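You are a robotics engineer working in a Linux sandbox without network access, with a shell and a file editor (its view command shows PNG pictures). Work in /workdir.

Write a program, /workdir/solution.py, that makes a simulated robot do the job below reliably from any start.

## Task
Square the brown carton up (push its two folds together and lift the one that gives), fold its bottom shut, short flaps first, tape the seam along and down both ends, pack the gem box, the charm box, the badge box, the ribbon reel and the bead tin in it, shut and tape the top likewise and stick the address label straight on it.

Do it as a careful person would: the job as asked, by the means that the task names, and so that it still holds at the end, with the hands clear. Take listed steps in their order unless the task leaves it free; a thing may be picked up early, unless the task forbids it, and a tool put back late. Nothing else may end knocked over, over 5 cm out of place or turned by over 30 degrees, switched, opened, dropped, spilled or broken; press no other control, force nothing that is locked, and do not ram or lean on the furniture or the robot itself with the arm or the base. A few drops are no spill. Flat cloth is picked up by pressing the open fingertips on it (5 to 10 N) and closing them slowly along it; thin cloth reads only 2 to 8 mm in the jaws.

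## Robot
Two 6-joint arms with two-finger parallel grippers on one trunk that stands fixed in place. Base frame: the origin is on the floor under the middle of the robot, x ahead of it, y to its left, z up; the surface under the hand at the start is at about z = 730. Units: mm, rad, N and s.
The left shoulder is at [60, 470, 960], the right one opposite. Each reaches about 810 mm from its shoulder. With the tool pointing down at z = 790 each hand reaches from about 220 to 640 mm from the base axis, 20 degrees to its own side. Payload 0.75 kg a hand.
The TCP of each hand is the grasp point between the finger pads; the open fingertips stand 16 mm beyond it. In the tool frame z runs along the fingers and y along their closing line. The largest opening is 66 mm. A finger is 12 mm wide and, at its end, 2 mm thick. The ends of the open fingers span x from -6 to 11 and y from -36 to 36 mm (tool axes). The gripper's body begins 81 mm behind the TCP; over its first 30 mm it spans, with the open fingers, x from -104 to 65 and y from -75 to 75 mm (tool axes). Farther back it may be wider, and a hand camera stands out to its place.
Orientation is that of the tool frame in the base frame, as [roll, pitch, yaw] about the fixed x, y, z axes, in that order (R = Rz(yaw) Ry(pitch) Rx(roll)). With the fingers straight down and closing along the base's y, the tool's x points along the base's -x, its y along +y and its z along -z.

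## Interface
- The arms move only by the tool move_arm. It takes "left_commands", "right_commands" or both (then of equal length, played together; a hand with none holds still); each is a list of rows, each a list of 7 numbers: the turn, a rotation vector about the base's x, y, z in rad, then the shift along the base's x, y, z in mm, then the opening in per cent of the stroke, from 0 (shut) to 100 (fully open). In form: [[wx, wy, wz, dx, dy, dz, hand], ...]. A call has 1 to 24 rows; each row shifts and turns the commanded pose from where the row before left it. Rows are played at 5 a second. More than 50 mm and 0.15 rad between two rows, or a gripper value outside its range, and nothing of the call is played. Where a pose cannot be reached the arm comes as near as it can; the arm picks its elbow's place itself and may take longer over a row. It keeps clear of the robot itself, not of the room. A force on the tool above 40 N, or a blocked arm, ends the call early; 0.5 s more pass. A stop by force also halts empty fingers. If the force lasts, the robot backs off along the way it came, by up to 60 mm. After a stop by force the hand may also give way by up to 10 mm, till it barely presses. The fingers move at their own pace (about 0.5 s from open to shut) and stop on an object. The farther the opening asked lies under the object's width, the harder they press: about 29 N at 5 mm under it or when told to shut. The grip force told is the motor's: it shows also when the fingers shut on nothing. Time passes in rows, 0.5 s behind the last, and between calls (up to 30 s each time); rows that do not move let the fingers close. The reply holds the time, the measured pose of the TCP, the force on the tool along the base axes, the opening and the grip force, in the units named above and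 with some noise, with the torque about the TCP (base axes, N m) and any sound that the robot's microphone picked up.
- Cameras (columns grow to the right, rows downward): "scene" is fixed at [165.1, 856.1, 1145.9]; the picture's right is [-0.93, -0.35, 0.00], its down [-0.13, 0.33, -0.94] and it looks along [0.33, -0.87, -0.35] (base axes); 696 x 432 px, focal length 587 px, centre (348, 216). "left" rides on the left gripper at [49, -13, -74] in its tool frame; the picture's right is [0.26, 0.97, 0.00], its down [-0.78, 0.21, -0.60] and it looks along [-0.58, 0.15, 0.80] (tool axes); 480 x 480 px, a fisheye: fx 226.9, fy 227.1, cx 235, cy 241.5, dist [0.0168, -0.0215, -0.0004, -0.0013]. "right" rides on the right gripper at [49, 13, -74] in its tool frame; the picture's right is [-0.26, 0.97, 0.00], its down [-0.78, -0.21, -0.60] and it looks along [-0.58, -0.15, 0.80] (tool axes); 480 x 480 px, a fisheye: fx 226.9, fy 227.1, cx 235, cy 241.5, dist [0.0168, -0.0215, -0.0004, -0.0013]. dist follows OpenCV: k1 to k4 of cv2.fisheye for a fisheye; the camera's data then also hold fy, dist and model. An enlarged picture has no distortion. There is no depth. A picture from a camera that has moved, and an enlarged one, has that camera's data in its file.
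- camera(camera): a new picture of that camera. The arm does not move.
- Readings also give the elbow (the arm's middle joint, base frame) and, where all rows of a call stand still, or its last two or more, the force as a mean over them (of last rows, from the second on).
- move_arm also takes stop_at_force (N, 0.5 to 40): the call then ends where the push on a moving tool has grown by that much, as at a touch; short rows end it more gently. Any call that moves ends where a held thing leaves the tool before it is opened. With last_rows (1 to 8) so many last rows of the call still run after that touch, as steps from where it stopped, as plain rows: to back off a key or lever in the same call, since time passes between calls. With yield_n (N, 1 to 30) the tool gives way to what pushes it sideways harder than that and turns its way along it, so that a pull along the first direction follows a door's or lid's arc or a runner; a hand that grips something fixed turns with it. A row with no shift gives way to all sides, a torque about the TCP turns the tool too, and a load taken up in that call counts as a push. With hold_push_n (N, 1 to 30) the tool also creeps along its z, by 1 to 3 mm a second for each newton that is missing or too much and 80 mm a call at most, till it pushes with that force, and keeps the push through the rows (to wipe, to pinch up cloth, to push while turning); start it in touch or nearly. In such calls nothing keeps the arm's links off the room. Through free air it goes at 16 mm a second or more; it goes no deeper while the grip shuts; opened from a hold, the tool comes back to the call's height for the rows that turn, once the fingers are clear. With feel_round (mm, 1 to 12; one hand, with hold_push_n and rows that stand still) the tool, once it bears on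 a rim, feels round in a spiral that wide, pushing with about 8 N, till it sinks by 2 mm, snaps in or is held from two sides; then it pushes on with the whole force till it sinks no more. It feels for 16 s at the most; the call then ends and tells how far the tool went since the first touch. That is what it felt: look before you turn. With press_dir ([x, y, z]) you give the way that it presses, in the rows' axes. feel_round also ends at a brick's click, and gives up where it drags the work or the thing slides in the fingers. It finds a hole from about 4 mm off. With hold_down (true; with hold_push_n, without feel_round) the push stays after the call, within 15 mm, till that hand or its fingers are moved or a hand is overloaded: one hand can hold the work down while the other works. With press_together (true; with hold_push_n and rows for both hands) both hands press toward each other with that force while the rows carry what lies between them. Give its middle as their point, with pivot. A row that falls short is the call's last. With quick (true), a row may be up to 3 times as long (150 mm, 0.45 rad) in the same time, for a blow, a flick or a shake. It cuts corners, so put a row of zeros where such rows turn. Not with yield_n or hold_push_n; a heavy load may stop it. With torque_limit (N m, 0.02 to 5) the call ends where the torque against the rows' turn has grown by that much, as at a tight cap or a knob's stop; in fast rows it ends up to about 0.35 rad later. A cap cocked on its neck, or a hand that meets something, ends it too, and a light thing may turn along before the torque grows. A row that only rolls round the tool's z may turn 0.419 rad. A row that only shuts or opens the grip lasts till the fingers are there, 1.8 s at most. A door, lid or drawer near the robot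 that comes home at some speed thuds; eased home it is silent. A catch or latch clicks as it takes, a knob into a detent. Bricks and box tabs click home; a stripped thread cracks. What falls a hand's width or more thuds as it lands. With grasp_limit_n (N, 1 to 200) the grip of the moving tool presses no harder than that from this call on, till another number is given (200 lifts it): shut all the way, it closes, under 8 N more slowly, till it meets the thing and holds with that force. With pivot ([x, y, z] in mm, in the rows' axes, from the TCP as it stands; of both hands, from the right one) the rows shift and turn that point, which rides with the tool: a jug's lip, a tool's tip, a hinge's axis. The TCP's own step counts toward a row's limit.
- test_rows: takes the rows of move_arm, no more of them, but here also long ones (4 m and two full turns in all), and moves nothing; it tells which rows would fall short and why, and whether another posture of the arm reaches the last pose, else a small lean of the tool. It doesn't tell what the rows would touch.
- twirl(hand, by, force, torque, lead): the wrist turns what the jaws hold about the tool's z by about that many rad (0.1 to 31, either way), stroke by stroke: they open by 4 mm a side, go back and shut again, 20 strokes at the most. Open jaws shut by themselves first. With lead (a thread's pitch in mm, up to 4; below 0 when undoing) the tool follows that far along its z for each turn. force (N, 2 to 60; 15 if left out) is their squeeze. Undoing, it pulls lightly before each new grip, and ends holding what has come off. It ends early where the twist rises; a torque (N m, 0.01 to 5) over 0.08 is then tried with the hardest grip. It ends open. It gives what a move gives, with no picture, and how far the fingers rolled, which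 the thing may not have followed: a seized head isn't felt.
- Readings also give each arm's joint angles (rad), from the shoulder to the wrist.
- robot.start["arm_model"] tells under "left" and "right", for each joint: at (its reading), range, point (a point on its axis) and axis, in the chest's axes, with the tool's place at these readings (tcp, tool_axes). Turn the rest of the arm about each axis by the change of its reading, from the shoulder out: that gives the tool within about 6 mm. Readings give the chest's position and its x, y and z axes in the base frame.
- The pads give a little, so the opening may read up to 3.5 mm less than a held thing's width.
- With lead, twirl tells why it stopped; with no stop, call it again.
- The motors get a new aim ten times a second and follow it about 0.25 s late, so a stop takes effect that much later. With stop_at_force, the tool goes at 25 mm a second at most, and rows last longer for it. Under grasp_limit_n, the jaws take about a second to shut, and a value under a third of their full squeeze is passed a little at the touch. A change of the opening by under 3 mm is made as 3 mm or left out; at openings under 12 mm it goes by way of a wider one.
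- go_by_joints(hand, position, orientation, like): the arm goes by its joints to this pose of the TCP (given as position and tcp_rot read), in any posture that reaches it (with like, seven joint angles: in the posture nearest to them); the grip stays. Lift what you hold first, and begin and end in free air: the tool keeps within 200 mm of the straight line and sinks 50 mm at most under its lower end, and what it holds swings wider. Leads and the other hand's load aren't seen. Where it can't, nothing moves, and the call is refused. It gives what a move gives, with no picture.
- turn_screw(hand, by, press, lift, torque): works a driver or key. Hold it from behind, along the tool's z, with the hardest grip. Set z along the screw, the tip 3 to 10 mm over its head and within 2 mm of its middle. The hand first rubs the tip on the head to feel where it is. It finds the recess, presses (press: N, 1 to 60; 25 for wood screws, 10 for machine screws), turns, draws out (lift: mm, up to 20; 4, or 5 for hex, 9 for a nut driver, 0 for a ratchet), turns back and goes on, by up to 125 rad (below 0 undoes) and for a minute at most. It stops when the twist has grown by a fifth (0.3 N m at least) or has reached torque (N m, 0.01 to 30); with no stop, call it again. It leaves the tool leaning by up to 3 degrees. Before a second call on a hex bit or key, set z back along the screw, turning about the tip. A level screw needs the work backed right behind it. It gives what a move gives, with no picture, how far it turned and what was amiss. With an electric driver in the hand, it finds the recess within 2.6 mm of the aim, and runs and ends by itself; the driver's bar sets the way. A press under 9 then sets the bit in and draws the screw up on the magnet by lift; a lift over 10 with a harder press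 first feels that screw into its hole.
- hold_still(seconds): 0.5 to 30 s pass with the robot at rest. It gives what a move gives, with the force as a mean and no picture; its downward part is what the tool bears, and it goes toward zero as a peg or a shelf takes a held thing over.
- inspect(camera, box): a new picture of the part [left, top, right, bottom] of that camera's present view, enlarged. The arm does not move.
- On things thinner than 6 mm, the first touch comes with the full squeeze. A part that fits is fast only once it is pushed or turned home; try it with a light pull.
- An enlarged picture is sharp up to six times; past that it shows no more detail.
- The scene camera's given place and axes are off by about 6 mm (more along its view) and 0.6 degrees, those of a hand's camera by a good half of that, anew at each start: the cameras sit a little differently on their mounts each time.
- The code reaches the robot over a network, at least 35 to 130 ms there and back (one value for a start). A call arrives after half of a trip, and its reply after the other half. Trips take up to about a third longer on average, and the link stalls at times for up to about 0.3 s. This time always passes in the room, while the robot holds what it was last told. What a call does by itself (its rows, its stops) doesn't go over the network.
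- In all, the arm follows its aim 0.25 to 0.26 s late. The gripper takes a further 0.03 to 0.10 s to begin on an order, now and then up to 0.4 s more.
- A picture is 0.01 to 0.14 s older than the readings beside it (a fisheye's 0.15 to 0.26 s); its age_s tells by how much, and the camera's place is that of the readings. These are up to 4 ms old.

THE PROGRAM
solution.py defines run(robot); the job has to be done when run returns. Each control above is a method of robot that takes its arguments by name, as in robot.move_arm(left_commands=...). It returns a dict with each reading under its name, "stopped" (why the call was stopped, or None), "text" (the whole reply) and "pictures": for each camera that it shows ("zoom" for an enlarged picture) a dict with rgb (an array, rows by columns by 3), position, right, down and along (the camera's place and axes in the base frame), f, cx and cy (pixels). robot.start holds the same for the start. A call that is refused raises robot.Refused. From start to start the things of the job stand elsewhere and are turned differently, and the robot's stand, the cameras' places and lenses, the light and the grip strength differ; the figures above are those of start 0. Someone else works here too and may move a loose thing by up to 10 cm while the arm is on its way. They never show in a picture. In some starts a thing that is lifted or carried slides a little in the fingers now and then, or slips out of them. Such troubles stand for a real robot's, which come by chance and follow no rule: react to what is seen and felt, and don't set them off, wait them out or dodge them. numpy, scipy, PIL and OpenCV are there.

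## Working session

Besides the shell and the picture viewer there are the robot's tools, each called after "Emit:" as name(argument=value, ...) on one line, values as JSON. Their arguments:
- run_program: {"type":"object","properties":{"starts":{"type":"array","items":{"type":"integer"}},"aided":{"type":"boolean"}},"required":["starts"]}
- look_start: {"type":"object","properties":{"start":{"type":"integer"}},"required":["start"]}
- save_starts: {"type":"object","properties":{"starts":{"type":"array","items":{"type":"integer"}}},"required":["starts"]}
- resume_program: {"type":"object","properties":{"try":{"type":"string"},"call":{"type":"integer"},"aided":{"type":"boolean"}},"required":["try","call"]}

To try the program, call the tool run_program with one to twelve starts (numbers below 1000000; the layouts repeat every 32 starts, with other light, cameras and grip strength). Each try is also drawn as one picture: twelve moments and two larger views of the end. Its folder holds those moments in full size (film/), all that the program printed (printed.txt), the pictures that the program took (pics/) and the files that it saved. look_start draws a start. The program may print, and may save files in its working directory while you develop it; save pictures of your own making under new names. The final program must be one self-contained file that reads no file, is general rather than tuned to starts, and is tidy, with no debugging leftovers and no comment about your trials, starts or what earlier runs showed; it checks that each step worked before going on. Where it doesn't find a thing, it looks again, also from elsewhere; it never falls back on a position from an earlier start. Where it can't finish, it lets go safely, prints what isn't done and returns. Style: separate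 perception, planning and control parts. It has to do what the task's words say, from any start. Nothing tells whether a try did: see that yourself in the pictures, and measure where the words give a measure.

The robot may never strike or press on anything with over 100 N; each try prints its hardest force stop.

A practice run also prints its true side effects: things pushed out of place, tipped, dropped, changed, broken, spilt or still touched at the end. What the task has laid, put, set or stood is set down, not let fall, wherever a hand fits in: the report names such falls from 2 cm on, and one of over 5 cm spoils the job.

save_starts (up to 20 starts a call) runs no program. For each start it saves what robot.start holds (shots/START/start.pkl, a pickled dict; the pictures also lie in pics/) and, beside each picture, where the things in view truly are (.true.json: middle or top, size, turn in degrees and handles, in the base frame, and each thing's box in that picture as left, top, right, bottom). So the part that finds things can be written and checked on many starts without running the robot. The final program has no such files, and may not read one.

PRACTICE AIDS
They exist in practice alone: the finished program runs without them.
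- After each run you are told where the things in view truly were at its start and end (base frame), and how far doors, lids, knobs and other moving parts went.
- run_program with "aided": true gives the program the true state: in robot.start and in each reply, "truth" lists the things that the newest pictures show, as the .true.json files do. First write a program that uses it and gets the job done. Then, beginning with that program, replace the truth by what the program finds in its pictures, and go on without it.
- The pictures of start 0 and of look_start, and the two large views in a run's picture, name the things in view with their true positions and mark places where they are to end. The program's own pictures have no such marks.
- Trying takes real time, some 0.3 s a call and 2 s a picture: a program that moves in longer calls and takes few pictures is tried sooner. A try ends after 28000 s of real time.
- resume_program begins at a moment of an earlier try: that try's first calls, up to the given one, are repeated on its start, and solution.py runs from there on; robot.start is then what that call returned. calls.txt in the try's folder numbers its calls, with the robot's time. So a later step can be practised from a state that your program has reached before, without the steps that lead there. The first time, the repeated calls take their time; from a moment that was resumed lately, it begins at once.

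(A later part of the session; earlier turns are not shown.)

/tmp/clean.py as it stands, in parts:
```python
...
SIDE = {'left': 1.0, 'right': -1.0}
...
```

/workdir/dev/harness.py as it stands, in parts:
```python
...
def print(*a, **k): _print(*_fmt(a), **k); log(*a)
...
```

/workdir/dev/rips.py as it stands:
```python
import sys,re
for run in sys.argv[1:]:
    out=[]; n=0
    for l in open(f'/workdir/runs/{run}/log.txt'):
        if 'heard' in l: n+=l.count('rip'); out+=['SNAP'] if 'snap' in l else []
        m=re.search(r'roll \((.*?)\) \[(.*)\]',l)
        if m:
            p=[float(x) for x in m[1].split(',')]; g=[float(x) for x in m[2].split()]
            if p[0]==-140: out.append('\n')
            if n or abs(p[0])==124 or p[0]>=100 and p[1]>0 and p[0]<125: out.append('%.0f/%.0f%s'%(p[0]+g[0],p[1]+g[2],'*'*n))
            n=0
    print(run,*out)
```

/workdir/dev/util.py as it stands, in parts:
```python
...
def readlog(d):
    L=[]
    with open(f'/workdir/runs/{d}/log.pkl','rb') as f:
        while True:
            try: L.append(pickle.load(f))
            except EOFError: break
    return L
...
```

```bash
cd /workdir/dev; python3 rips.py 093_start{29,15,23}; grep -h rss ../runs/093*/log.txt
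```

```text
093_start29 
 -113/-46* -110/-14* -99/10* -52/10* -6/10*** 43/10*** 93/10** 110/10* 108/-12* SNAP 103/-44* 101/-11* SNAP
093_start15 
 -111/-48* -109/-16* -98/9* -52/10** -6/10* 43/10*** 94/10** 109/9 SNAP 
 -106/-50* -105/-18* -97/10* -46/10** -6/10* 43/10*** 95/10** 110/8 108/-14* 106/-48* 104/-14* SNAP 
 SNAP -109/-52** SNAP -108/-20** -100/9* -50/9** -6/10** 43/10** 94/9*** 109/8 112/-14* SNAP 111/-47** SNAP 111/-16** SNAP
093_start23 
 -106/-49* -106/-16* -99/9* -54/9** -6/9* 42/9*** 94/9** 107/8 115/-14* 113/-47* 109/-15* SNAP
[956] rss 425
[639] rss 438
[682] rss 446
```

```bash
cd /workdir/dev; grep -E "pinch|carton \[" ../runs/093_start29/log.txt | tail -9 | cut -c1-170;  grep -E "pinch|carton \[" ../runs/093_start23/log.txt | tail -9 | cut -c1-170; python3 - <<'EOF'
from u2 import *
for run,a,b in (('093_start29',586,596),('093_start23',540,549)):
  for n,name,kw,r in readlog(run):
    if a<=n<=b and 'left_width' in r: print(n,name,[(s[0],len(kw[s+'_commands']),round(kw[s+'_commands'][-1][-1])) for s in SIDE if s+'_commands' in kw],r['t'],r['left_width'],r['left_finger_force'],r['right_width'],r['right_finger_force'],r['left_force'],r['stopped'])
EOF
for s in 29 15 23; do ls -l --time-style=full-iso ../runs/093_start$s/*.key | awk '{print substr($7,1,8),$9}' | sed 's/\.\.\/runs.*state_//' | sort | tr '\n' ' '; echo; done
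```

```text
[566] carton [391  42 143 732  87   8  -2   1   1  47] 0.87 err [ 4.2 -3.3  0.5] -0.0 | BBF=90 BTF=0 BW=88 FBF=90 FTF=1 LBF=90 LTF=0 LW=92 RBF=90 RTF=-0 RW=92
[581] carton [414 -58 145 731  87   6  -1   1   1  47] 0.78 err [ 3.8 -3.7 -0.3] -0.2 | BBF=90 BTF=0 BW=88 FBF=90 FTF=1 LBF=90 LTF=0 LW=92 RBF=90 RTF=-0 RW=92
[593]    pinch [50.0, 19.4]
[610] carton [405 -58 140 731  87  85  85   1   1  47] 0.84 err [ 2.6 -3.3  1.1] -1.0 | BBF=90 BTF=0 BW=88 FBF=90 FTF=1 LBF=90 LTF=93 LW=92 RBF=90 RTF=70 RW=92
[621]    pinch [51.0, 18.0]
[637] carton [399 -56 140 731  88  85  85  -2   0  47] 0.86 err [ 3.1 -4.   0.9] -0.4 | BBF=90 BTF=-1 BW=88 FBF=90 FTF=-2 LBF=90 LTF=94 LW=92 RBF=90 RTF=71 RW=92
[648]    pinch [51.7, 17.7]
[664] carton [395 -54 139 731  88  85  85  -1  -1  47] 0.86 err [ 3.5 -4.1  0.8] -0.5 | BBF=90 BTF=-1 BW=88 FBF=90 FTF=-1 LBF=90 LTF=95 LW=92 RBF=90 RTF=71 RW=92
[674]    pinch [52.0, 17.7]
[518] carton [329 -18 112 729  86  -2   0   1   2  47] 0.88 err [ 2.6  1.2 -0.9] 0.3 | BBF=90 BTF=1 BW=88 FBF=90 FTF=1 LBF=90 LTF=1 LW=92 RBF=90 RTF=-0 RW=92
[533] carton [423 -59 145 728  87  -2  -1   2   2  47] 0.91 err [ 3.4  3.6 -1.6] 0.7 | BBF=90 BTF=1 BW=88 FBF=90 FTF=1 LBF=90 LTF=1 LW=92 RBF=90 RTF=-0 RW=92
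[546]    pinch [49.0, 17.1]
[564] carton [416 -60 142 728  88  85  85   2   1  47] 0.79 err [ 2.2  3.5 -1.6] 0.0 | BBF=90 BTF=1 BW=88 FBF=90 FTF=1 LBF=90 LTF=70 LW=92 RBF=90 RTF=91 RW=92
[574]    pinch [51.7, 17.1]
[591] carton [410 -58 141 729  88  85  86  -1   0  47] 0.76 err [ 0.9  4.1 -0.8] 0.5 | BBF=90 BTF=-1 BW=88 FBF=90 FTF=-0 LBF=90 LTF=71 LW=92 RBF=90 RTF=91 RW=92
[602]    pinch [54.7, 16.7]
[618] carton [401 -53 143 729  88  85  86  -1   0  47] 0.78 err [ 1.4  3.8 -0.9] 0.6 | BBF=90 BTF=-1 BW=88 FBF=90 FTF=-1 LBF=90 LTF=71 LW=92 RBF=90 RTF=91 RW=92
[629]    pinch [51.3, 17.9]
586 move_arm [('r', 11, 100)] 922.1 66.0 0.1 66.0 0.1 [-6.4, 7.2, 0.5] None
587 move_arm [('l', 2, 100), ('r', 2, 100)] 923.1 66.0 0.0 66.0 0.1 [-6.4, 8.9, 0.1] None
588 move_arm [('l', 11, 100), ('r', 11, 100)] 925.9 64.9 0.1 64.9 0.0 [-14.0, 12.5, 2.4] None
589 move_arm [('l', 8, 100), ('r', 8, 100)] 928.0 65.3 0.1 65.3 0.0 [-12.3, 11.8, 4.1] None
590 move_arm [('l', 4, 100), ('r', 4, 100)] 929.4 65.6 0.1 65.6 0.0 [-0.3, -1.9, 7.5] None
591 move_arm [('l', 4, 100), ('r', 4, 100)] 930.8 66.0 0.1 66.0 0.1 [-5.4, 10.6, 10.8] None
592 move_arm [('l', 3, 27), ('r', 3, 27)] 936.7 50.0 28.4 19.4 4.4 [1.1, -0.9, 11.2] None
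593 hold_still [] 937.8 50.0 28.0 19.4 4.5 [1.6, 0.2, 11.4] None
594 move_arm [('l', 3, 100), ('r', 3, 100)] 939.5 66.0 0.0 66.0 0.0 [0.1, 2.9, 8.5] None
595 move_arm [('l', 9, 100), ('r', 9, 100)] 941.9 66.0 0.1 66.0 0.1 [6.4, -9.7, -2.6] None
596 move_arm [('l', 3, 100)] 943.0 66.0 0.0 66.0 0.0 [7.9, -8.9, -3.2] None
540 move_arm [('l', 11, 100), ('r', 11, 100)] 866.4 65.0 0.1 65.0 0.1 [-15.6, 14.8, 2.3] None
541 move_arm [('l', 8, 100), ('r', 8, 100)] 868.6 65.4 0.1 65.4 0.1 [-12.2, 13.1, 5.0] None
542 move_arm [('l', 4, 100), ('r', 4, 100)] 870.0 65.7 0.0 65.7 0.1 [1.2, -3.1, 8.3] None
543 move_arm [('l', 4, 100), ('r', 4, 100)] 871.4 66.1 0.1 66.1 0.1 [-1.6, 6.4, 9.9] None
544 move_arm [('l', 3, 27), ('r', 3, 27)] 874.7 49.4 25.4 9.9 4.6 [-4.0, 4.2, -0.2] stopped in row 1 (right hand): the held thing left the tool; the commanded pose is now the measured one
545 move_arm [('l', 3, 27), ('r', 3, 27)] 875.9 49.0 25.6 17.1 4.2 [-4.1, 5.1, 0.7] None
546 hold_still [] 876.9 49.0 25.7 17.1 3.2 [-4.3, 4.3, 0.1] None
547 move_arm [('l', 3, 100), ('r', 3, 100)] 878.9 66.1 0.1 66.1 0.1 [-3.4, 5.1, 0.5] None
548 move_arm [('l', 9, 100), ('r', 9, 100)] 881.3 66.1 0.0 66.1 0.0 [7.5, -10.2, -2.1] None
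549 move_arm [('l', 3, 100)] 882.5 66.1 0.0 66.1 0.0 [7.3, -10.6, -2.5] None
13:52:27 survey.key 13:58:05 square.key 13:59:06 stand.key 14:04:02 tape.key 14:05:29 turn.key 14:10:50 pack.key 
13:52:17 survey.key 14:00:06 square.key 14:00:48 stand.key 14:08:53 tape.key 14:10:07 turn.key 14:20:40 pack.key 14:29:00 tape2.key 14:31:35 label.key 
13:52:26 survey.key 13:55:52 square.key 13:56:44 stand.key 14:02:08 tape.key 14:03:22 turn.key 14:09:40 pack.key 
```

```bash
cd /workdir/dev; grep -E "TG|roll \((1|-124)" ../runs/093_start29/log.txt | cut -c1-140 | sed "s/'//g" | head -24; grep -E "ledge|carton \[" ../runs/093_start15/log.txt | head -26 | cut -c1-90
```

```text
[297]    roll (-124, -48, 0) [11.3 -2.   2.3]
[298]       TG gun [ 3.7 -4.1  0.7] {yaw: -43.0, tilt: 90} lean 1 carton [ 10.2 -73.5  -0.8] 139.0 90
[299]    roll (-124, -12, 2) [14.1 -0.2 -2.3]
[300]       TG gun [ 3.8 -4.8  1.3] {yaw: -39.0, tilt: 90} lean 3 carton [ 10.2 -73.5  -0.8] 139.0 90
[308]    roll (100, 12, 36.0) [-6.7  2.8 -1.9]
[309]       TG gun [ 4.7 -1.3 -1.9] {yaw: -43.0, tilt: 90} lean 37 carton [ 11.8 -69.3  -0.8] 142.0 90
[313]    roll (114, 12, 42) [-4.5  3.4 -2.4]
[314]       TG gun [ 4.6 -0.8 -1.2] {yaw: -42.0, tilt: 90} lean 43 carton [ 12.5 -68.7  -0.8] 142.0 90
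[316]    roll (130, -10, 65) [1.4 0.3 3.5]
[317]       TG gun [ 4.1 -0.1 -1.2] {yaw: -41.0, tilt: 91} lean 65 carton [ 11.8 -67.9  -0.8] 142.0 90
[318]    roll (124, -10, 65) [-15.9  -0.3  -1.7]
[319]       TG gun [ 6.6  4.9 -7.4] {yaw: -52.0, tilt: 91} lean 64 carton [ 11.1 -68.6  -0.8] 142.0 90
[320]    roll (124, -46, 57) [-20.6  -0.3   1.7]
[321]       TG gun [ 8.1  5.7 -6.5] {yaw: -54.0, tilt: 90} lean 57 carton [ 11.1 -68.6  -0.8] 142.0 90
[322]    roll (124, -10, 65) [-23.    0.8  -0.8]
[323]       TG gun [ 8.3  6.1 -8.1] {yaw: -56.0, tilt: 91} lean 64 carton [ 11.1 -68.6  -0.8] 142.0 90
[324]    roll (130, -10, 65) [4.6 2.8 3.8]
[325]       TG gun [ 8.2  7.7 -8.3] {yaw: -52.0, tilt: 91} lean 65 carton [ 11.1 -68.6  -0.8] 142.0 90
[326]    roll (135, 40, 40) [ 0.9 -1.4 -0.1]
[327]       TG gun [ 9.9  6.3 -6.9] {yaw: -57.0, tilt: 86} lean 40 carton [ 11.1 -68.6  -0.8] 142.0 90
[91] carton [418 -19   0 730   1   0   0   0   0   0] 0.96 err [ 8.1  0.8 -0.6] -0.4 | BBF
[104] carton [471 -15  -6 730   1   0   0   0   0   0] 0.95 err [61.3  4.9 -0.2] -5.9 | BB
[123]    ledge -0.97 -1.5 6.67 [-112.8  -12.5    9.3]
[127]    ledge -0.97 0.0 5.73 [-114.8  -12.3    8.3]
[134]    ledge -0.97 1.5 -3.76 [-120.9  -11.3   -1.2]
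[139]    ledge -0.97 -3.0 6.31 [-110.2  -12.4    8.9]
[145]    ledge -0.97 -1.5 -3.65 [-118.6   -9.8   -1.1]
[151]    ledge -0.97 -6.0 6.52 [-108.1  -11.3    9.1]
[158]    ledge -0.97 -4.5 -3.75 [-115.5   -7.8   -1.2]
[164]    ledge -0.97 -9.0 6.56 [-103.   -13.4    9.2]
[164]      at [164] square_carton:1991 open_folds:1971 pin_ledge:1959
[176] carton [475 -26  -6 730   1   0   0   0   0   0] 0.94 err [65.4 -5.9 -0.4] -5.5 | BB
[193]    ledge -0.38 -1.5 6.21 [-112.7  -13.1    9.4]
[199]    ledge -0.38 0.0 5.03 [-114.8  -12.     8.2]
[204]    ledge -0.38 1.5 -4.21 [-120.6  -10.5   -1. ]
[210]    ledge -0.38 -3.0 5.91 [-109.8  -13.7    9.1]
[216]    ledge -0.38 -1.5 -4.11 [-117.9  -10.2   -1. ]
[222]    ledge -0.38 -6.0 5.94 [-107.2  -12.3    9.1]
[228]    ledge -0.38 -4.5 -4.1 [-114.7  -10.6   -1. ]
[232]    ledge -0.38 -9.0 5.98 [-106.   -12.7    9.1]
[232]      at [232] square_carton:1991 open_folds:1971 pin_ledge:1959
[245] carton [479 -36  -4 730   1   0   0   0   0   0] 0.95 err [ 69.2 -15.9  -0.5] -4.0 |
[264]    ledge -0.82 -1.5 6.91 [-112.5  -14.7    9.7]
[271]    ledge -0.82 0.0 -3.6 [-120.6  -10.4   -0.9]
[277]    ledge -0.82 -4.5 6.67 [-108.5  -13.4    9.4]
[284]    ledge -0.82 -3.0 -0.73 [-113.6  -12.2    2. ]
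```

```bash
cd /workdir; ls; wc -l src/*.py; ls dev; ls runs | tail -20; cat dev/mk2.sh; cat dev/clean.py
```

```text
__pycache__
dev
last.sh
mont.py
pics
runs
shots
solution.py
src
start0
tab.py
   204 src/a_kin.py
   307 src/b_shapes.py
   125 src/c_cam.py
   111 src/d_cal.py
   231 src/e_see.py
   121 src/g_route.py
   389 src/h_plan.py
   223 src/k_ctl.py
   198 src/m_crew.py
   503 src/n_job.py
  2412 total
act0.py
act1.py
act2.py
cam.py
clean.py
ctl0.py
d1.py
d2.py
d3.py
d4.py
d5.py
d6.py
e1.py
e10.py
e11.py
e12.py
e13.py
e14.py
e15.py
e16.py
e17.py
e18.py
e19.py
e2.py
e20.py
e21.py
e22.py
e23.py
e24.py
e25.py
e26.py
e27.py
e28.py
e29.py
e3.py
e30.py
e31.py
e32.py
e33.py
e34.py
e35.py
e36.py
e37.py
e38.py
e4.py
e5.py
e6.py
e7.py
e8.py
e9.py
e_cal.py
ed.py
flip0.py
gun0.py
harness.py
kin.py
known.json
lay.py
lg.py
log.py
mk.sh
mk2.sh
p1.py
p2.py
pv.py
q1.py
q2.py
q3.py
q4.py
q5.py
r1.py
r2.py
r3.py
rips.py
sfm.py
t1.py
t10.py
t11.py
t12.py
t13.py
t14.py
t15.py
t2.py
t3.py
t4.py
t5.py
t6.py
t7.py
t8.py
t9.py
t_kin.py
u2.py
util.py
vs.py
x1.py
x2.py
x3.py
x_short.py
x_tg.py
084_start1
085_start1
086_start1
087_start1
088_start0
088_start2
088_start20
088_start3
089_start20
090_start20
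091_start20
092_start10
092_start15
092_start2
092_start23
092_start29
092_start4
093_start15
093_start23
093_start29
#!/bin/bash
# mk2.sh STOPSTEP [extra files]
cd /workdir/dev; stop=$1; shift; (cat /workdir/src/[a-y]_*.py harness.py "$@"; echo "_STOP = '$stop'") > /workdir/solution.py; python3 -m py_compile /workdir/solution.py
import glob, re, sys
src = ''.join(open(f).read() for f in sorted(glob.glob('/workdir/src/[a-y]_*.py')))
out = ''.join(l for l in src.splitlines(True) if not re.match(r'\s*(note|log|_tr|_tg)\(', l))
compile(out, 'solution.py', 'exec')
open(sys.argv[1] if len(sys.argv) > 1 else '/workdir/solution.py', 'w').write(out)
```

```bash
cd /workdir; cat src/n_job.py
```

```text
# ---------------------------------------------------------------- the job
def both(make):
    return {side: make(side) for side in SIDE}


def along(K, *force):
    return K[:3, :3] @ force


def persist(crew, step, *args, sides=tuple(SIDE)):
    """Do a step; where it goes wrong, back off and begin it anew."""
    for tries_left in range(3, -1, -1):
        try:
            return step(crew, *args)
        except (Stuck, crew.robot.Refused) as trouble:
            print('%s; backing off' % trouble)
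            note('     at', _trace(trouble))
            crew.back_off(sides)
            if not tries_left:
                raise


def drag_flat(crew, spot):
    """Slide the flat carton under the fingertips of both hands."""
    carton = crew.world.carton
    C = carton.T
    for side in SIDE:
        crew.fly(side, drag_pose(C, side, 60), drag_pose(C, side, 0), drag_pose(spot, side, 0))
    carton.expect(np.r_[spot[:2, 3], yaw_of(spot), carton.x[3:]])
    crew.move(**both(lambda s: drag_pose(C, s, 15)), grip=both(lambda s: 0))
    crew.move(**both(lambda s: drag_pose(C, s, -4)), step=6)
    crew.move(**both(lambda s: drag_pose(spot, s, -4)), step=12, turn=0.05)
    crew.move(**both(lambda s: drag_pose(spot, s, 60)))


def pin_ledge(crew, C):
    """Feel outward from the upper layer till the left fingertips press on the lower one; tells their pose."""
    out, level = -1.5, crew.touch('left', ledge_pose(C @ shift(6, 0, 0), 4)) + 4 - 2 * BOARD
    for _ in range(8):
        T = ledge_pose(C @ shift(-out, 0, 0), level)
        if crew.touch('left', T) < 3:
            crew.move([above(T, -1)] * 3, push={'left': (0, 0, -19)})
        height = crew.height('left', T)
        log('   ledge', level, out, height, apply(inv(C) @ crew.arm['left'].at, TIP))
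        if -1.8 < height < 2:
            return T
        out += 1.5 if height > 0 else -4.5
    raise Stuck('the lower layer was not felt')


def open_folds(crew):
    """Pin the lower layer, push the far fold toward the near one and lead it up and over till the creases give."""
    carton = crew.world.carton
    C, wall = carton.T, min(carton.wall, 58)
    crew.fly('right', above(fold_pose(C, wall, 22), 70), *(fold_pose(C, a) for a in (wall, 90, 132)))
    crew.fly('left', *ledge_way_out(C)[::-1], ledge_pose(C, 0))
    crew.move(ledge_way_out(C)[0], above(fold_pose(C, wall, 22), 20), grip={'left': 0, 'right': 40})
    crew.move(right=fold_pose(C, wall, 22), step=8)
    crew.settle('right')
    pin = pin_ledge(crew, C)
    carton.expect(*(np.r_[carton.x[:4], a, OPEN, 0] for a in (87, 70, 50, 25)))
    arc = lambda a, b, step: [fold_pose(C, w) for w in np.linspace(a, b, 2 + int(abs(b - a) / step))]
    crew.move(right=fold_pose(C, wall), step=4)
    crew.move(right=arc(wall, 134, 4))
    for _ in range(2):
        crew.move(right=arc(134, 58, 7) + arc(58, 134, 7), step=15)
        crew.wait(5)
    crew.move(right=arc(134, 58, 7), step=15)
    crew.move(above(pin, 8), fold_pose(C, 58, 10))
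    crew.move(ledge_way_out(C), [above(fold_pose(C, 58, 60), height) for height in (20, 60)])


def square_carton(crew):
    for attempt in range(6):
        carton = crew.find_carton()
        if carton.wall > 82 - 2 * attempt:
            return
        spot = squaring_spot(crew.world) if carton.wall < 10 and attempt != 3 else None
        if spot is None:
            open_folds(crew)
        else:
            drag_flat(crew, spot)
    raise Stuck('the carton does not stay square')


def carry_carton(crew, K, rise):
    """Take the carton by a flap and stand it with its middle at K; with things in it, it is only slid."""
    carton = crew.world.carton
    (side, path), least = carrying(crew.world, K, 2 if crew.world.packed else 15, [s for s in SIDE if not crew.arm[s].holds])
    log('carry', side, least)
    crew.rest(other(side))
    crew.fly(side, *path)
    crew.move(**{side: path[0]}, grip={side: 40})
    crew.move(**{side: path[1]}, step=15)
    crew.settle(side, within=2)
    crew.fingers(**{side: 0})
    if not 1 < crew.arm[side].width < 8:
        raise Stuck('the flap was missed')
    carton.expect(carton.standing(K, rise, carton.bends if carton.rise else OPEN))
    crew.move(**{side: path[2:-2]}, step=15, turn=0.08)
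    crew.move(**{side: above(path[-2], -2)}, step=6)
    crew.fingers(**{side: 40})
    crew.move(**{side: path[-1]}, step=15)


def lead_carton(crew, way, end, rise):
    """Take the carton between both hands and lead it along a way, after which its middle is at `end`."""
    carton, hands, middles = crew.world.carton, way.hands, way.middles
    squeeze = lambda K: both(lambda s: along(K @ CLAMP, -8 * SIDE[s], 0, 0))
    for side in SIDE:
        crew.fly(side, drawn_back(hands[side][0], 55), *hands[side])
    carton.expect(carton.standing(end, rise, carton.bends if rise == carton.rise else OPEN))
    crew.fingers(left=STROKE, right=STROKE)
    crew.move(**both(lambda s: drawn_back(hands[s][0], 15)), step=15)
    crew.settle(*SIDE, within=2)
    crew.move(**both(lambda s: hands[s][0]), step=5)
    crew.move(**both(lambda s: [hands[s][0]] * 3), push=squeeze(middles[0]))
    crew.move(**both(lambda s: above(hands[s][0], way.lift)), push=squeeze(middles[0]), step=5)
    for k in range(1, len(middles), 3):
        crew.move(**both(lambda s: [above(T, way.lift) for T in hands[s][k:k + 3]]), push=squeeze(middles[k + 2]), step=15, turn=0.08)
    crew.move(**both(lambda s: above(hands[s][-1], -2)), push=squeeze(middles[-1]), step=5)
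    crew.move(**both(lambda s: [above(hands[s][-1], -2)] * 3))
    crew.move(**both(lambda s: above(drawn_back(hands[s][-1], 20), -10)), step=5)
    crew.move(**both(lambda s: drawn_back(hands[s][-1], 55)), step=15)


def stand_at_best(crew, spots, margins, rise, enough=8, or_else=None):
    """Bring the carton to a spot that suits the next step, unless it stands at one. `or_else` asks for less."""
    carton = crew.find_carton()
    if carton.rise and min(margins(carton.K)) >= enough:
        return
    best, wanted = choose(spots, margins, 20)
    if wanted < enough and or_else:
        return stand_at_best(crew, spots, or_else, rise)
    note('spot', np.round([*best[:2, 3], yaw_of(best), *margins(best)]).astype(int))
    for _ in range(3):
        if carton.rise and min(margins(carton.K)) >= min(wanted - 8, enough):
            return
        if carton.bends[2:].max() < 25:
            carry_carton(crew, best, rise)
        else:
            way, least = sliding(crew.world, best)
            note('slide', least)
            lead_carton(crew, way, best, rise)
        crew.find_carton()
    if not carton.rise:
        raise Stuck('the carton does not stay up')


def stand_for_shutting(crew, rise, enough=8):
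    world = crew.world
    stand_at_best(crew, shutting_spots(world, rise), lambda K: shutting_margins(world, K, rise), rise, enough)


def fold_short_flaps(crew):
    """Lay both short flaps over and pinch them far in, so that they spring back no further than level."""
    carton = crew.world.carton
    K = carton.K
    paths = both(lambda s: short_flap_path(K, s))
    for side in SIDE:
        crew.fly(side, *paths[side], end_pose(K, side, 15, -30), *short_flap_exit(K, side))
    carton.expect(carton.bent(85, 0, 0))
    crew.move(**both(lambda s: paths[s][:2]), grip=both(lambda s: STROKE))
    crew.move(**both(lambda s: paths[s][2:7]), step=8, push=both(lambda s: along(K, -3.5 * SIDE[s], 0, -2.5)))
    crew.move(**both(lambda s: paths[s][7:]), step=8, push=both(lambda s: along(K, -SIDE[s], 0, -4)))
    for across in (16, 6, -3):
        crew.move(**both(lambda s: end_pose(K, s, 14, -4, across)), step=5, push=both(lambda s: (0, 0, -4)))
        note('   short', *(crew.arm[s].lag @ K[:3, :3] for s in SIDE))
        if max(arm.lag[2] for arm in crew.arm.values()) < 7:
            break
        crew.move(**both(lambda s: end_pose(K, s, 14, 18, across - 9)), step=5)
    else:
        raise Stuck('a short flap catches on the walls')
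    crew.move(**both(lambda s: end_pose(K, s, 12, -30)), step=8, push=both(lambda s: (0, 0, -2)))
    for _ in range(3):
        with contextlib.suppress(Slipped):
            crew.fingers(**both(lambda s: carton.pinch))
            break
    crew.wait(0.5)
    widths = [crew.arm[s].width for s in SIDE]
    log('   pinch', widths)
    crew.fingers(left=STROKE, right=STROKE)
    crew.move(**both(lambda s: short_flap_exit(K, s)), step=20)
    if max(widths) > 40:
        raise Stuck('a short flap does not go in')


def hold_down(crew, K):
    """Set the left hand's two fingertips on the two long flaps."""
    crew.move(hold_pose(K, 10), grip={'left': 50}, push={'left': (0, 0, -3)}, step=5)
    crew.move(hold_pose(K, -1), push={'left': (0, 0, -12)}, step=5)
    log('hold', crew.arm['left'].lag)
    if abs(crew.arm['left'].lag[2]) > 8:
        raise Stuck('the long flaps do not lie level')


def fold_long_flaps(crew):
    """Fold the long flaps one after the other; the left hand is left holding both down."""
    carton = crew.find_carton()
    K = carton.K
    if carton.bends[2:].min() > 75:
        crew.fly('left', hold_pose(K, 50), hold_pose(K, 0))
        return hold_down(crew, K)
    anvil = anvil_path(K) if carton.bends[3] < 25 else anvil_path(K)[:1] * 3
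    crew.fly('left', *anvil, far_flap_pose(K, 0, 25), hold_pose(K, 0))
    crew.fly('right', near_flap_pose(K, 0, 25, 60), near_flap_pose(K, 0, 15), near_flap_pose(K, 90, x=-25))
    carton.expect(carton.bent(90, 90, 90), carton.bent(85, 0, 50), carton.bent(85, 50, 50))
    crew.move(anvil[0], near_flap_pose(K, 0, 25, 60), grip={'left': 45, 'right': STROKE})
    crew.move(anvil[1:], [near_flap_pose(K, 0, 15), near_flap_pose(K, 0)])
    stages = [np.linspace(a, b, 5)[1:] for a, b in ((0, 20), (20, 45), (45, 70), (70, 90))]
    for bends in stages:
        b = bends[-1]
        crew.move([anvil[-1]] * 4, [near_flap_pose(K, bend) for bend in bends], step=8,
                  push={'left': along(K, 0, 6 * cs(b), 0), 'right': along(K, 0, -6 * cs(b), -6 * sn(b))})
        log('   near', crew.arm['right'].lag @ K[:3, :3])
        if crew.arm['right'].lag @ K[:3, 1] > 8:
            carton.pinch -= 4
            raise Stuck('a long flap catches on the short ones')
    pin = near_flap_pose(K, 90, up=-1)
    crew.move(right=pin, push={'right': (0, 0, -14)})
    log('   near', crew.arm['right'].lag @ K[:3, :3])
    crew.move([left_on_top(K, 150, -65, 50), left_on_top(K, 150, -110, 55)])
    crew.move(far_flap_pose(K, 0, 25), grip={'left': 0})
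    for bends in stages:
        b = bends[-1]
        crew.move([far_flap_pose(K, bend) for bend in bends], [pin] * 4, step=8,
                  push={'left': along(K, 0, 5 * cs(b), -5 * sn(b)), 'right': along(K, 0, -3 * cs(b), -14)})
    crew.move(far_flap_pose(K, 90, up=-1), push={'left': (0, 0, -16)})
    crew.move(right=near_flap_pose(K, 90, up=3), push={'right': (0, 0, -4)})
    crew.move(right=near_flap_pose(K, 90, up=3, x=-25), push={'right': (0, 0, -4)}, step=10)
    crew.move(right=near_flap_pose(K, 90, up=-1, x=-25), push={'right': (0, 0, -14)})
    crew.move(far_flap_pose(K, 90, up=10), push={'left': (0, 0, -3)})
    hold_down(crew, K)
    crew.move(right=near_flap_pose(K, 90, up=12, x=-25), step=5)
    crew.move(right=near_flap_pose(K, 90, 40, 100, x=-25))


def take_gun(crew):
    world, arm = crew.world, crew.arm['right']
    gun = world.gun
    crew.find(gun, ('right', 260, 65))
    G = gun.T @ Gun.MIDDLE
    path = gun_path(G, world.solids(gun))[0]
    crew.fly('right', *path)
    crew.move(right=path[1:3], grip={'right': STROKE}, step=15)
    if crew.update(gun, crew.look('right')) > 8:
        raise Stuck('the tape gun was moved')
    crew.move(right=path[3], step=15)
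    crew.settle('right')
    crew.fingers(right=0)
    log('gun width', arm.width)
    gun.home = path[-1] if gun.home is None else gun.home
    if not 12 < arm.width < 26:
        raise Stuck('the handle was missed')
    crew.hold('right', gun, GUN_HELD, gun.home, 5.0)
    crew.move(right=above(path[-1], 200), step=15)


def tape_seam(crew):
    """Run the gun up the far end, along the seam and down the near end, while the left hand holds the carton."""
    world, carton = crew.world, crew.world.carton
    crew.update(carton, *(crew.look_at('right', carton.centre, 300, 45, turn) for turn in (-30, 30)))
    if carton.bends[2:].min() < 75:
        raise Stuck('a long flap has come up')
    persist(crew, take_gun, sides=('right',))
    K, arm = carton.K, crew.arm['right']
    crew.fly('right', *(roller_pose(K, GUN_HELD, *p) for p in UP_FAR_END + ONTO_TOP + OFF_TOP + DOWN_NEAR_END + OFF_NEAR_END))
    held = crew.in_hand('right', world.gun, GUN_HELD)
    note('   gun', world.gun.match.share, apply(held, Gun.ROLLER) - apply(GUN_HELD, Gun.ROLLER))

    def roll(path, force=(0, 0, 0), step=5):
        """Tells whether tape was heard to come off the roll."""
        crew.move(right=[roller_pose(K, held, *p) for p in path], push={'right': along(K, *force)}, step=step)
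        lag = apply(inv(K) @ arm.at @ held, Gun.ROLLER) - apply(inv(K) @ arm.goal @ held, Gun.ROLLER)
        log('   roll', path[-1], lag)
        if arm.width < 10 or np.linalg.norm(lag) > 35:
            raise Stuck('the tape gun has caught')
        _tg(K, held, path)
        return 'rip' in crew.reply['text']

    hold = crew.arm['left'].goal
    crew.move(hold, push={'left': (0, 0, -17)})
    roll(UP_FAR_END[:3], step=15)
    crew.settle('right')
    roll(UP_FAR_END[3:4], (7.5, 0, 0))
    roll(UP_FAR_END[4:], (7.5, 0, 0))
    roll(ONTO_TOP[:3], step=6)
    roll(ONTO_TOP[3:], (0, 0, -9), step=3)
    roll([(-45, 12, 22)], (0, 0, -9))
    crew.move(hold)
    crew.move([above(hold, 30), left_on_top(K, 150, -110, 65)], step=15, grip={'left': 0})
    for s in (0, 50, 100):
        roll([(s, 12, 26 + s / 10)], (0, 0, -9))
    crew.fly('left', side_hold_pose(K @ shift(0, -20, 0), 50), side_hold_pose(K, 0))
    crew.move(side_hold_pose(K, 15), step=15)
    crew.move(side_hold_pose(K, -1), push={'left': (0, 0, -15)}, step=5)
    roll(OFF_TOP[:1], (0, 0, -9), step=3)
    roll(OFF_TOP[1:], step=4)
    s, z, lean = DOWN_NEAR_END[0]
    for higher in (0, 7, 14):
        if roll([(s, z + higher, lean)], (-8, 0, 0), step=2):
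            break
    for stroke in (DOWN_NEAR_END[1:], DOWN_NEAR_END[1::-1]):
        roll(stroke, (-8, 0, 0))
    roll(OFF_TOP[-1:], step=8)
    roll(OFF_NEAR_END, step=10)
    crew.move(side_hold_pose(K, -1))
    crew.move([side_hold_pose(K, 30), drawn_back(side_hold_pose(K, 50), 60)], step=15)
    crew.rest('left')
    crew.put_back('right')
    world.gun.home, carton.sure = None, False


def taped(crew):
    """Look whether tape lies all along the seam and down both ends."""
    carton, views = crew.find_carton(), []
    K = carton.K
    for rise, more in ((40, 0), (55, 25)):
        for side in SIDE:
            end = apply(K, (SIDE[side] * LONG, 0, 20))
            turn = wrap(heading(SIDE[side] * K[:3, 0]) - heading(shoulder(side) - end))
            views.append(crew.look_at(side, end, 230, rise, np.clip(turn, -70 - more, 70 + more)))
        shown = tape_shown(views, K, 30 if carton.rise == ON_BOTTOM else 50)
        note('   tape', ' '.join('%.0f' % (100 * s) if s < 1.5 else '?' if s > 90 else '+' for s in shown))
        if np.isfinite(shown).all() and shown.min() > 1.25:
            break
    return shown.min() > 1.12


def shut_carton(crew, rise):
    """Fold the upper flaps, short ones first, and tape them."""
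    if crew.find_carton().bends[2:].max() < 25:
        stand_for_shutting(crew, rise)
        fold_short_flaps(crew)
    for _ in range(3):
        stand_for_shutting(crew, rise, 0)
        fold_long_flaps(crew)
        tape_seam(crew)
        if taped(crew):
            return
    print('Not done well: the tape does not show all along the seam and down both ends')


def turn_over(crew):
    world, carton = crew.world, crew.find_carton()
    if carton.rise == ON_BOTTOM:
        return
    way, least = turning_over(world)
    note('turn', way.middles[-1][:2, 3], least)
    lead_carton(crew, way, way.middles[-1] @ pose(rx(180)), ON_BOTTOM)
    if crew.find_carton().rise != ON_BOTTOM:
        raise Stuck('the carton has not turned over')


def take_item(crew, item):
    """Pick an item up with the left hand; tells how it sits there."""
    world, arm = crew.world, crew.arm['left']
    crew.find(item, ('left', 200, 70))
    way = picking(item, world.solids(item))[0]
    crew.fly('left', *way)
    crew.move(way[:2], grip={'left': STROKE}, step=15)
    if crew.update(item, crew.look('left')) > 12:
        raise Stuck('the %s was moved' % item.name)
    way, held, least = picking(item, world.solids(item))
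    if gap(way[1], arm.goal)[1] > 0.5:
        raise Stuck('the %s was turned' % item.name)
    crew.move(way[1], step=15)
    crew.settle('left')
    crew.move(way[2], step=8)
    crew.fingers(left=0)
    log('pick', item.name, least, arm.width, arm.lag)
    if not -5 < arm.width - item.width < 3.5:
        raise Stuck('the %s was missed' % item.name)
    crew.hold('left', item, held, way[2])
    crew.move(above(way[2], 50), step=12)
    return held


def pack_item(crew, item):
    world, carton = crew.world, crew.world.carton
    if item in world.packed:
        return
    spots = packing_spots(world)
    stand_at_best(crew, spots, lambda K: packing_margins(world, K, item), ON_BOTTOM, or_else=lambda K: packing_margins(world, K, item, False))
    packed = [s for other_item in world.packed for s in other_item.solids()]
    crew.look_at('right', carton.centre, 380, 45, -10)
    held = take_item(crew, item)
    stand_at_best(crew, spots, lambda K: packing_margins(world, K), ON_BOTTOM, 2)
    crew.fly('left', *lowering(carton, item, held, packed)[0])
    held = crew.in_hand('left', item, held)
    log('   held', item.match.x, item.match.share)
    if item.match.share < 0.5:
        raise Stuck('the %s sits askew in the fingers' % item.name)
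    if crew.update(carton, crew.look_at('right', carton.centre, 380, 45, -10)) > 25:
        raise Stuck('the carton was moved')
    way, least = lowering(carton, item, held, packed)
    crew.move(way[0], step=15)
    way_out = crew.arm['left'].way_out = way[2::-1]
    crew.move(way[1:4], step=15)
    crew.settle('left')
    crew.move(way[4:], step=8)
    log('   down', crew.arm['left'].lag)
    crew.fingers(left=item.width + 8)
    crew.let_go('left', berth(carton.K, item))
    world.loose.remove(item)
    world.packed.append(item)
    crew.move([above(way[-1], 60), *way_out[1:]], step=15)
    crew.arm['left'].way_out = None
    note('   in', item.name[:5], round(least), sighted(item, [crew.look('left')], world, False), apply(inv(carton.K), item.T[:3, 3]) - BERTHS[item.name] - (0, 0, FLOOR))


def pack(crew):
    for item in crew.world.items:
        persist(crew, pack_item, item)
    crew.world.carton.sure = False


def take_label(crew):
    """Pinch the end of the label that stands out from the feeder, and peel it off."""
    world, label = crew.world, crew.world.label
    crew.find(label, ('right', 220, 65, -30), ('right', 220, 50, 40))
    (yaw, tilt, label.half), least = labelling(world)
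    note('label', yaw, tilt, label.half, least)
    L = label.T @ shift(label.hub)
    away = lambda x, z=0: dipped(L @ shift(-x, 0, z), tilt) @ label_grip(yaw)
    crew.fly('right', away(60, 60), away(35), away(0))
    crew.move(right=away(35), grip={'right': 30})
    crew.settle('right')
    crew.move(right=away(0), step=8)
    crew.settle('right')
    crew.fingers(right=0)
    crew.hold('right', label, inv(label_grip(yaw)), away(0))
    crew.move(right=away(5, 30), step=5)
    crew.move(right=away(5, 120), step=15)


def lay_label(crew):
    """Lay the label on the top, pin its free end and draw the fingers off the other; then press it down all along."""
    world, arm = crew.world, crew.arm['right']
    carton, label = world.carton, world.label
    lay = lambda back, up: dipped(label_place(carton.K, label.half) @ shift(-back, 0, up), 30) @ inv(arm.held)
    crew.fly('right', lay(0, 110), lay(0, 8), lay(60, 80))
    crew.move(right=lay(0, 75), step=10)
    views = [crew.look_at('left', apply(label_place(carton.K, label.half), (20, 0, 30)), 260, 50, turn) for turn in (-20, 20)]
    held = label_in_hand(label, views, arm.at, arm.held)
    note('   label', label.match.x, label.match.share)
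    if held is None:
        crew.let_go('right')
        raise Stuck('the label is not in the fingers')
    arm.held = held
    with contextlib.suppress(Stuck):
        crew.update(carton, *views)
    dab = dabbing(world, label_place(carton.K, label.half), lay(0, 8))
    crew.move(right=lay(0, 70), step=10)
    crew.fly('left', dab(42, 90), dab(42, 0), dab(-48, 0))
    crew.settle('right', within=0.7)
    crew.move(right=lay(0, 8), step=5)
    log('laid', arm.lag)
    crew.move(dab(42, 15), grip={'left': 0})
    crew.settle('left', within=3)
    crew.move(dab(42, -1), push={'left': (0, 0, -12)}, step=5)
    crew.fingers(right=26)
    crew.let_go('right')
    label.laid = True
    crew.move(right=lay(30, 20), step=4)
    crew.move(right=lay(60, 80))
    crew.rest('right')
    crew.move(dab(42, 0))
    crew.move([dab(x, up) for x in np.linspace(50, -50, 7) for up in (8, -5, -5, 8)], step=8)
    crew.move(dab(-50, 60))


def stick_label(crew):
    label, carton = crew.world.label, crew.find_carton()
    if not label.laid:
        if not crew.arm['right'].holds:
            take_label(crew)
        lay_label(crew)
    carton.sure = False
    views = crew.find(carton, *CARTON_OUTLOOKS)
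    seen = label_on_top(label, views, carton.K)
    note('   label on top', np.round(seen or 0, 1))
    if seen is None or abs(seen[2]) > 8:
        print('Not done well: the label does not lie straight on the top')


STEPS = (('looking the table over', Crew.survey), ('squaring the carton', square_carton),
         ('standing it bottom up', stand_for_shutting, ON_FLAPS), ('shutting and taping its bottom', shut_carton, ON_FLAPS),
         ('turning it over', turn_over), ('packing it', pack), ('shutting and taping its top', shut_carton, ON_BOTTOM),
         ('sticking the label on', stick_label))


def run(robot):
    crew = Crew(robot)
    for done, (_, *step) in enumerate(STEPS):
        try:
            persist(crew, *step)
        except Exception as trouble:
            print('Giving up (%s). Not done: %s' % (trouble, ', '.join(what for what, *_ in STEPS[done:])))
            break
    crew.clear_away()
```

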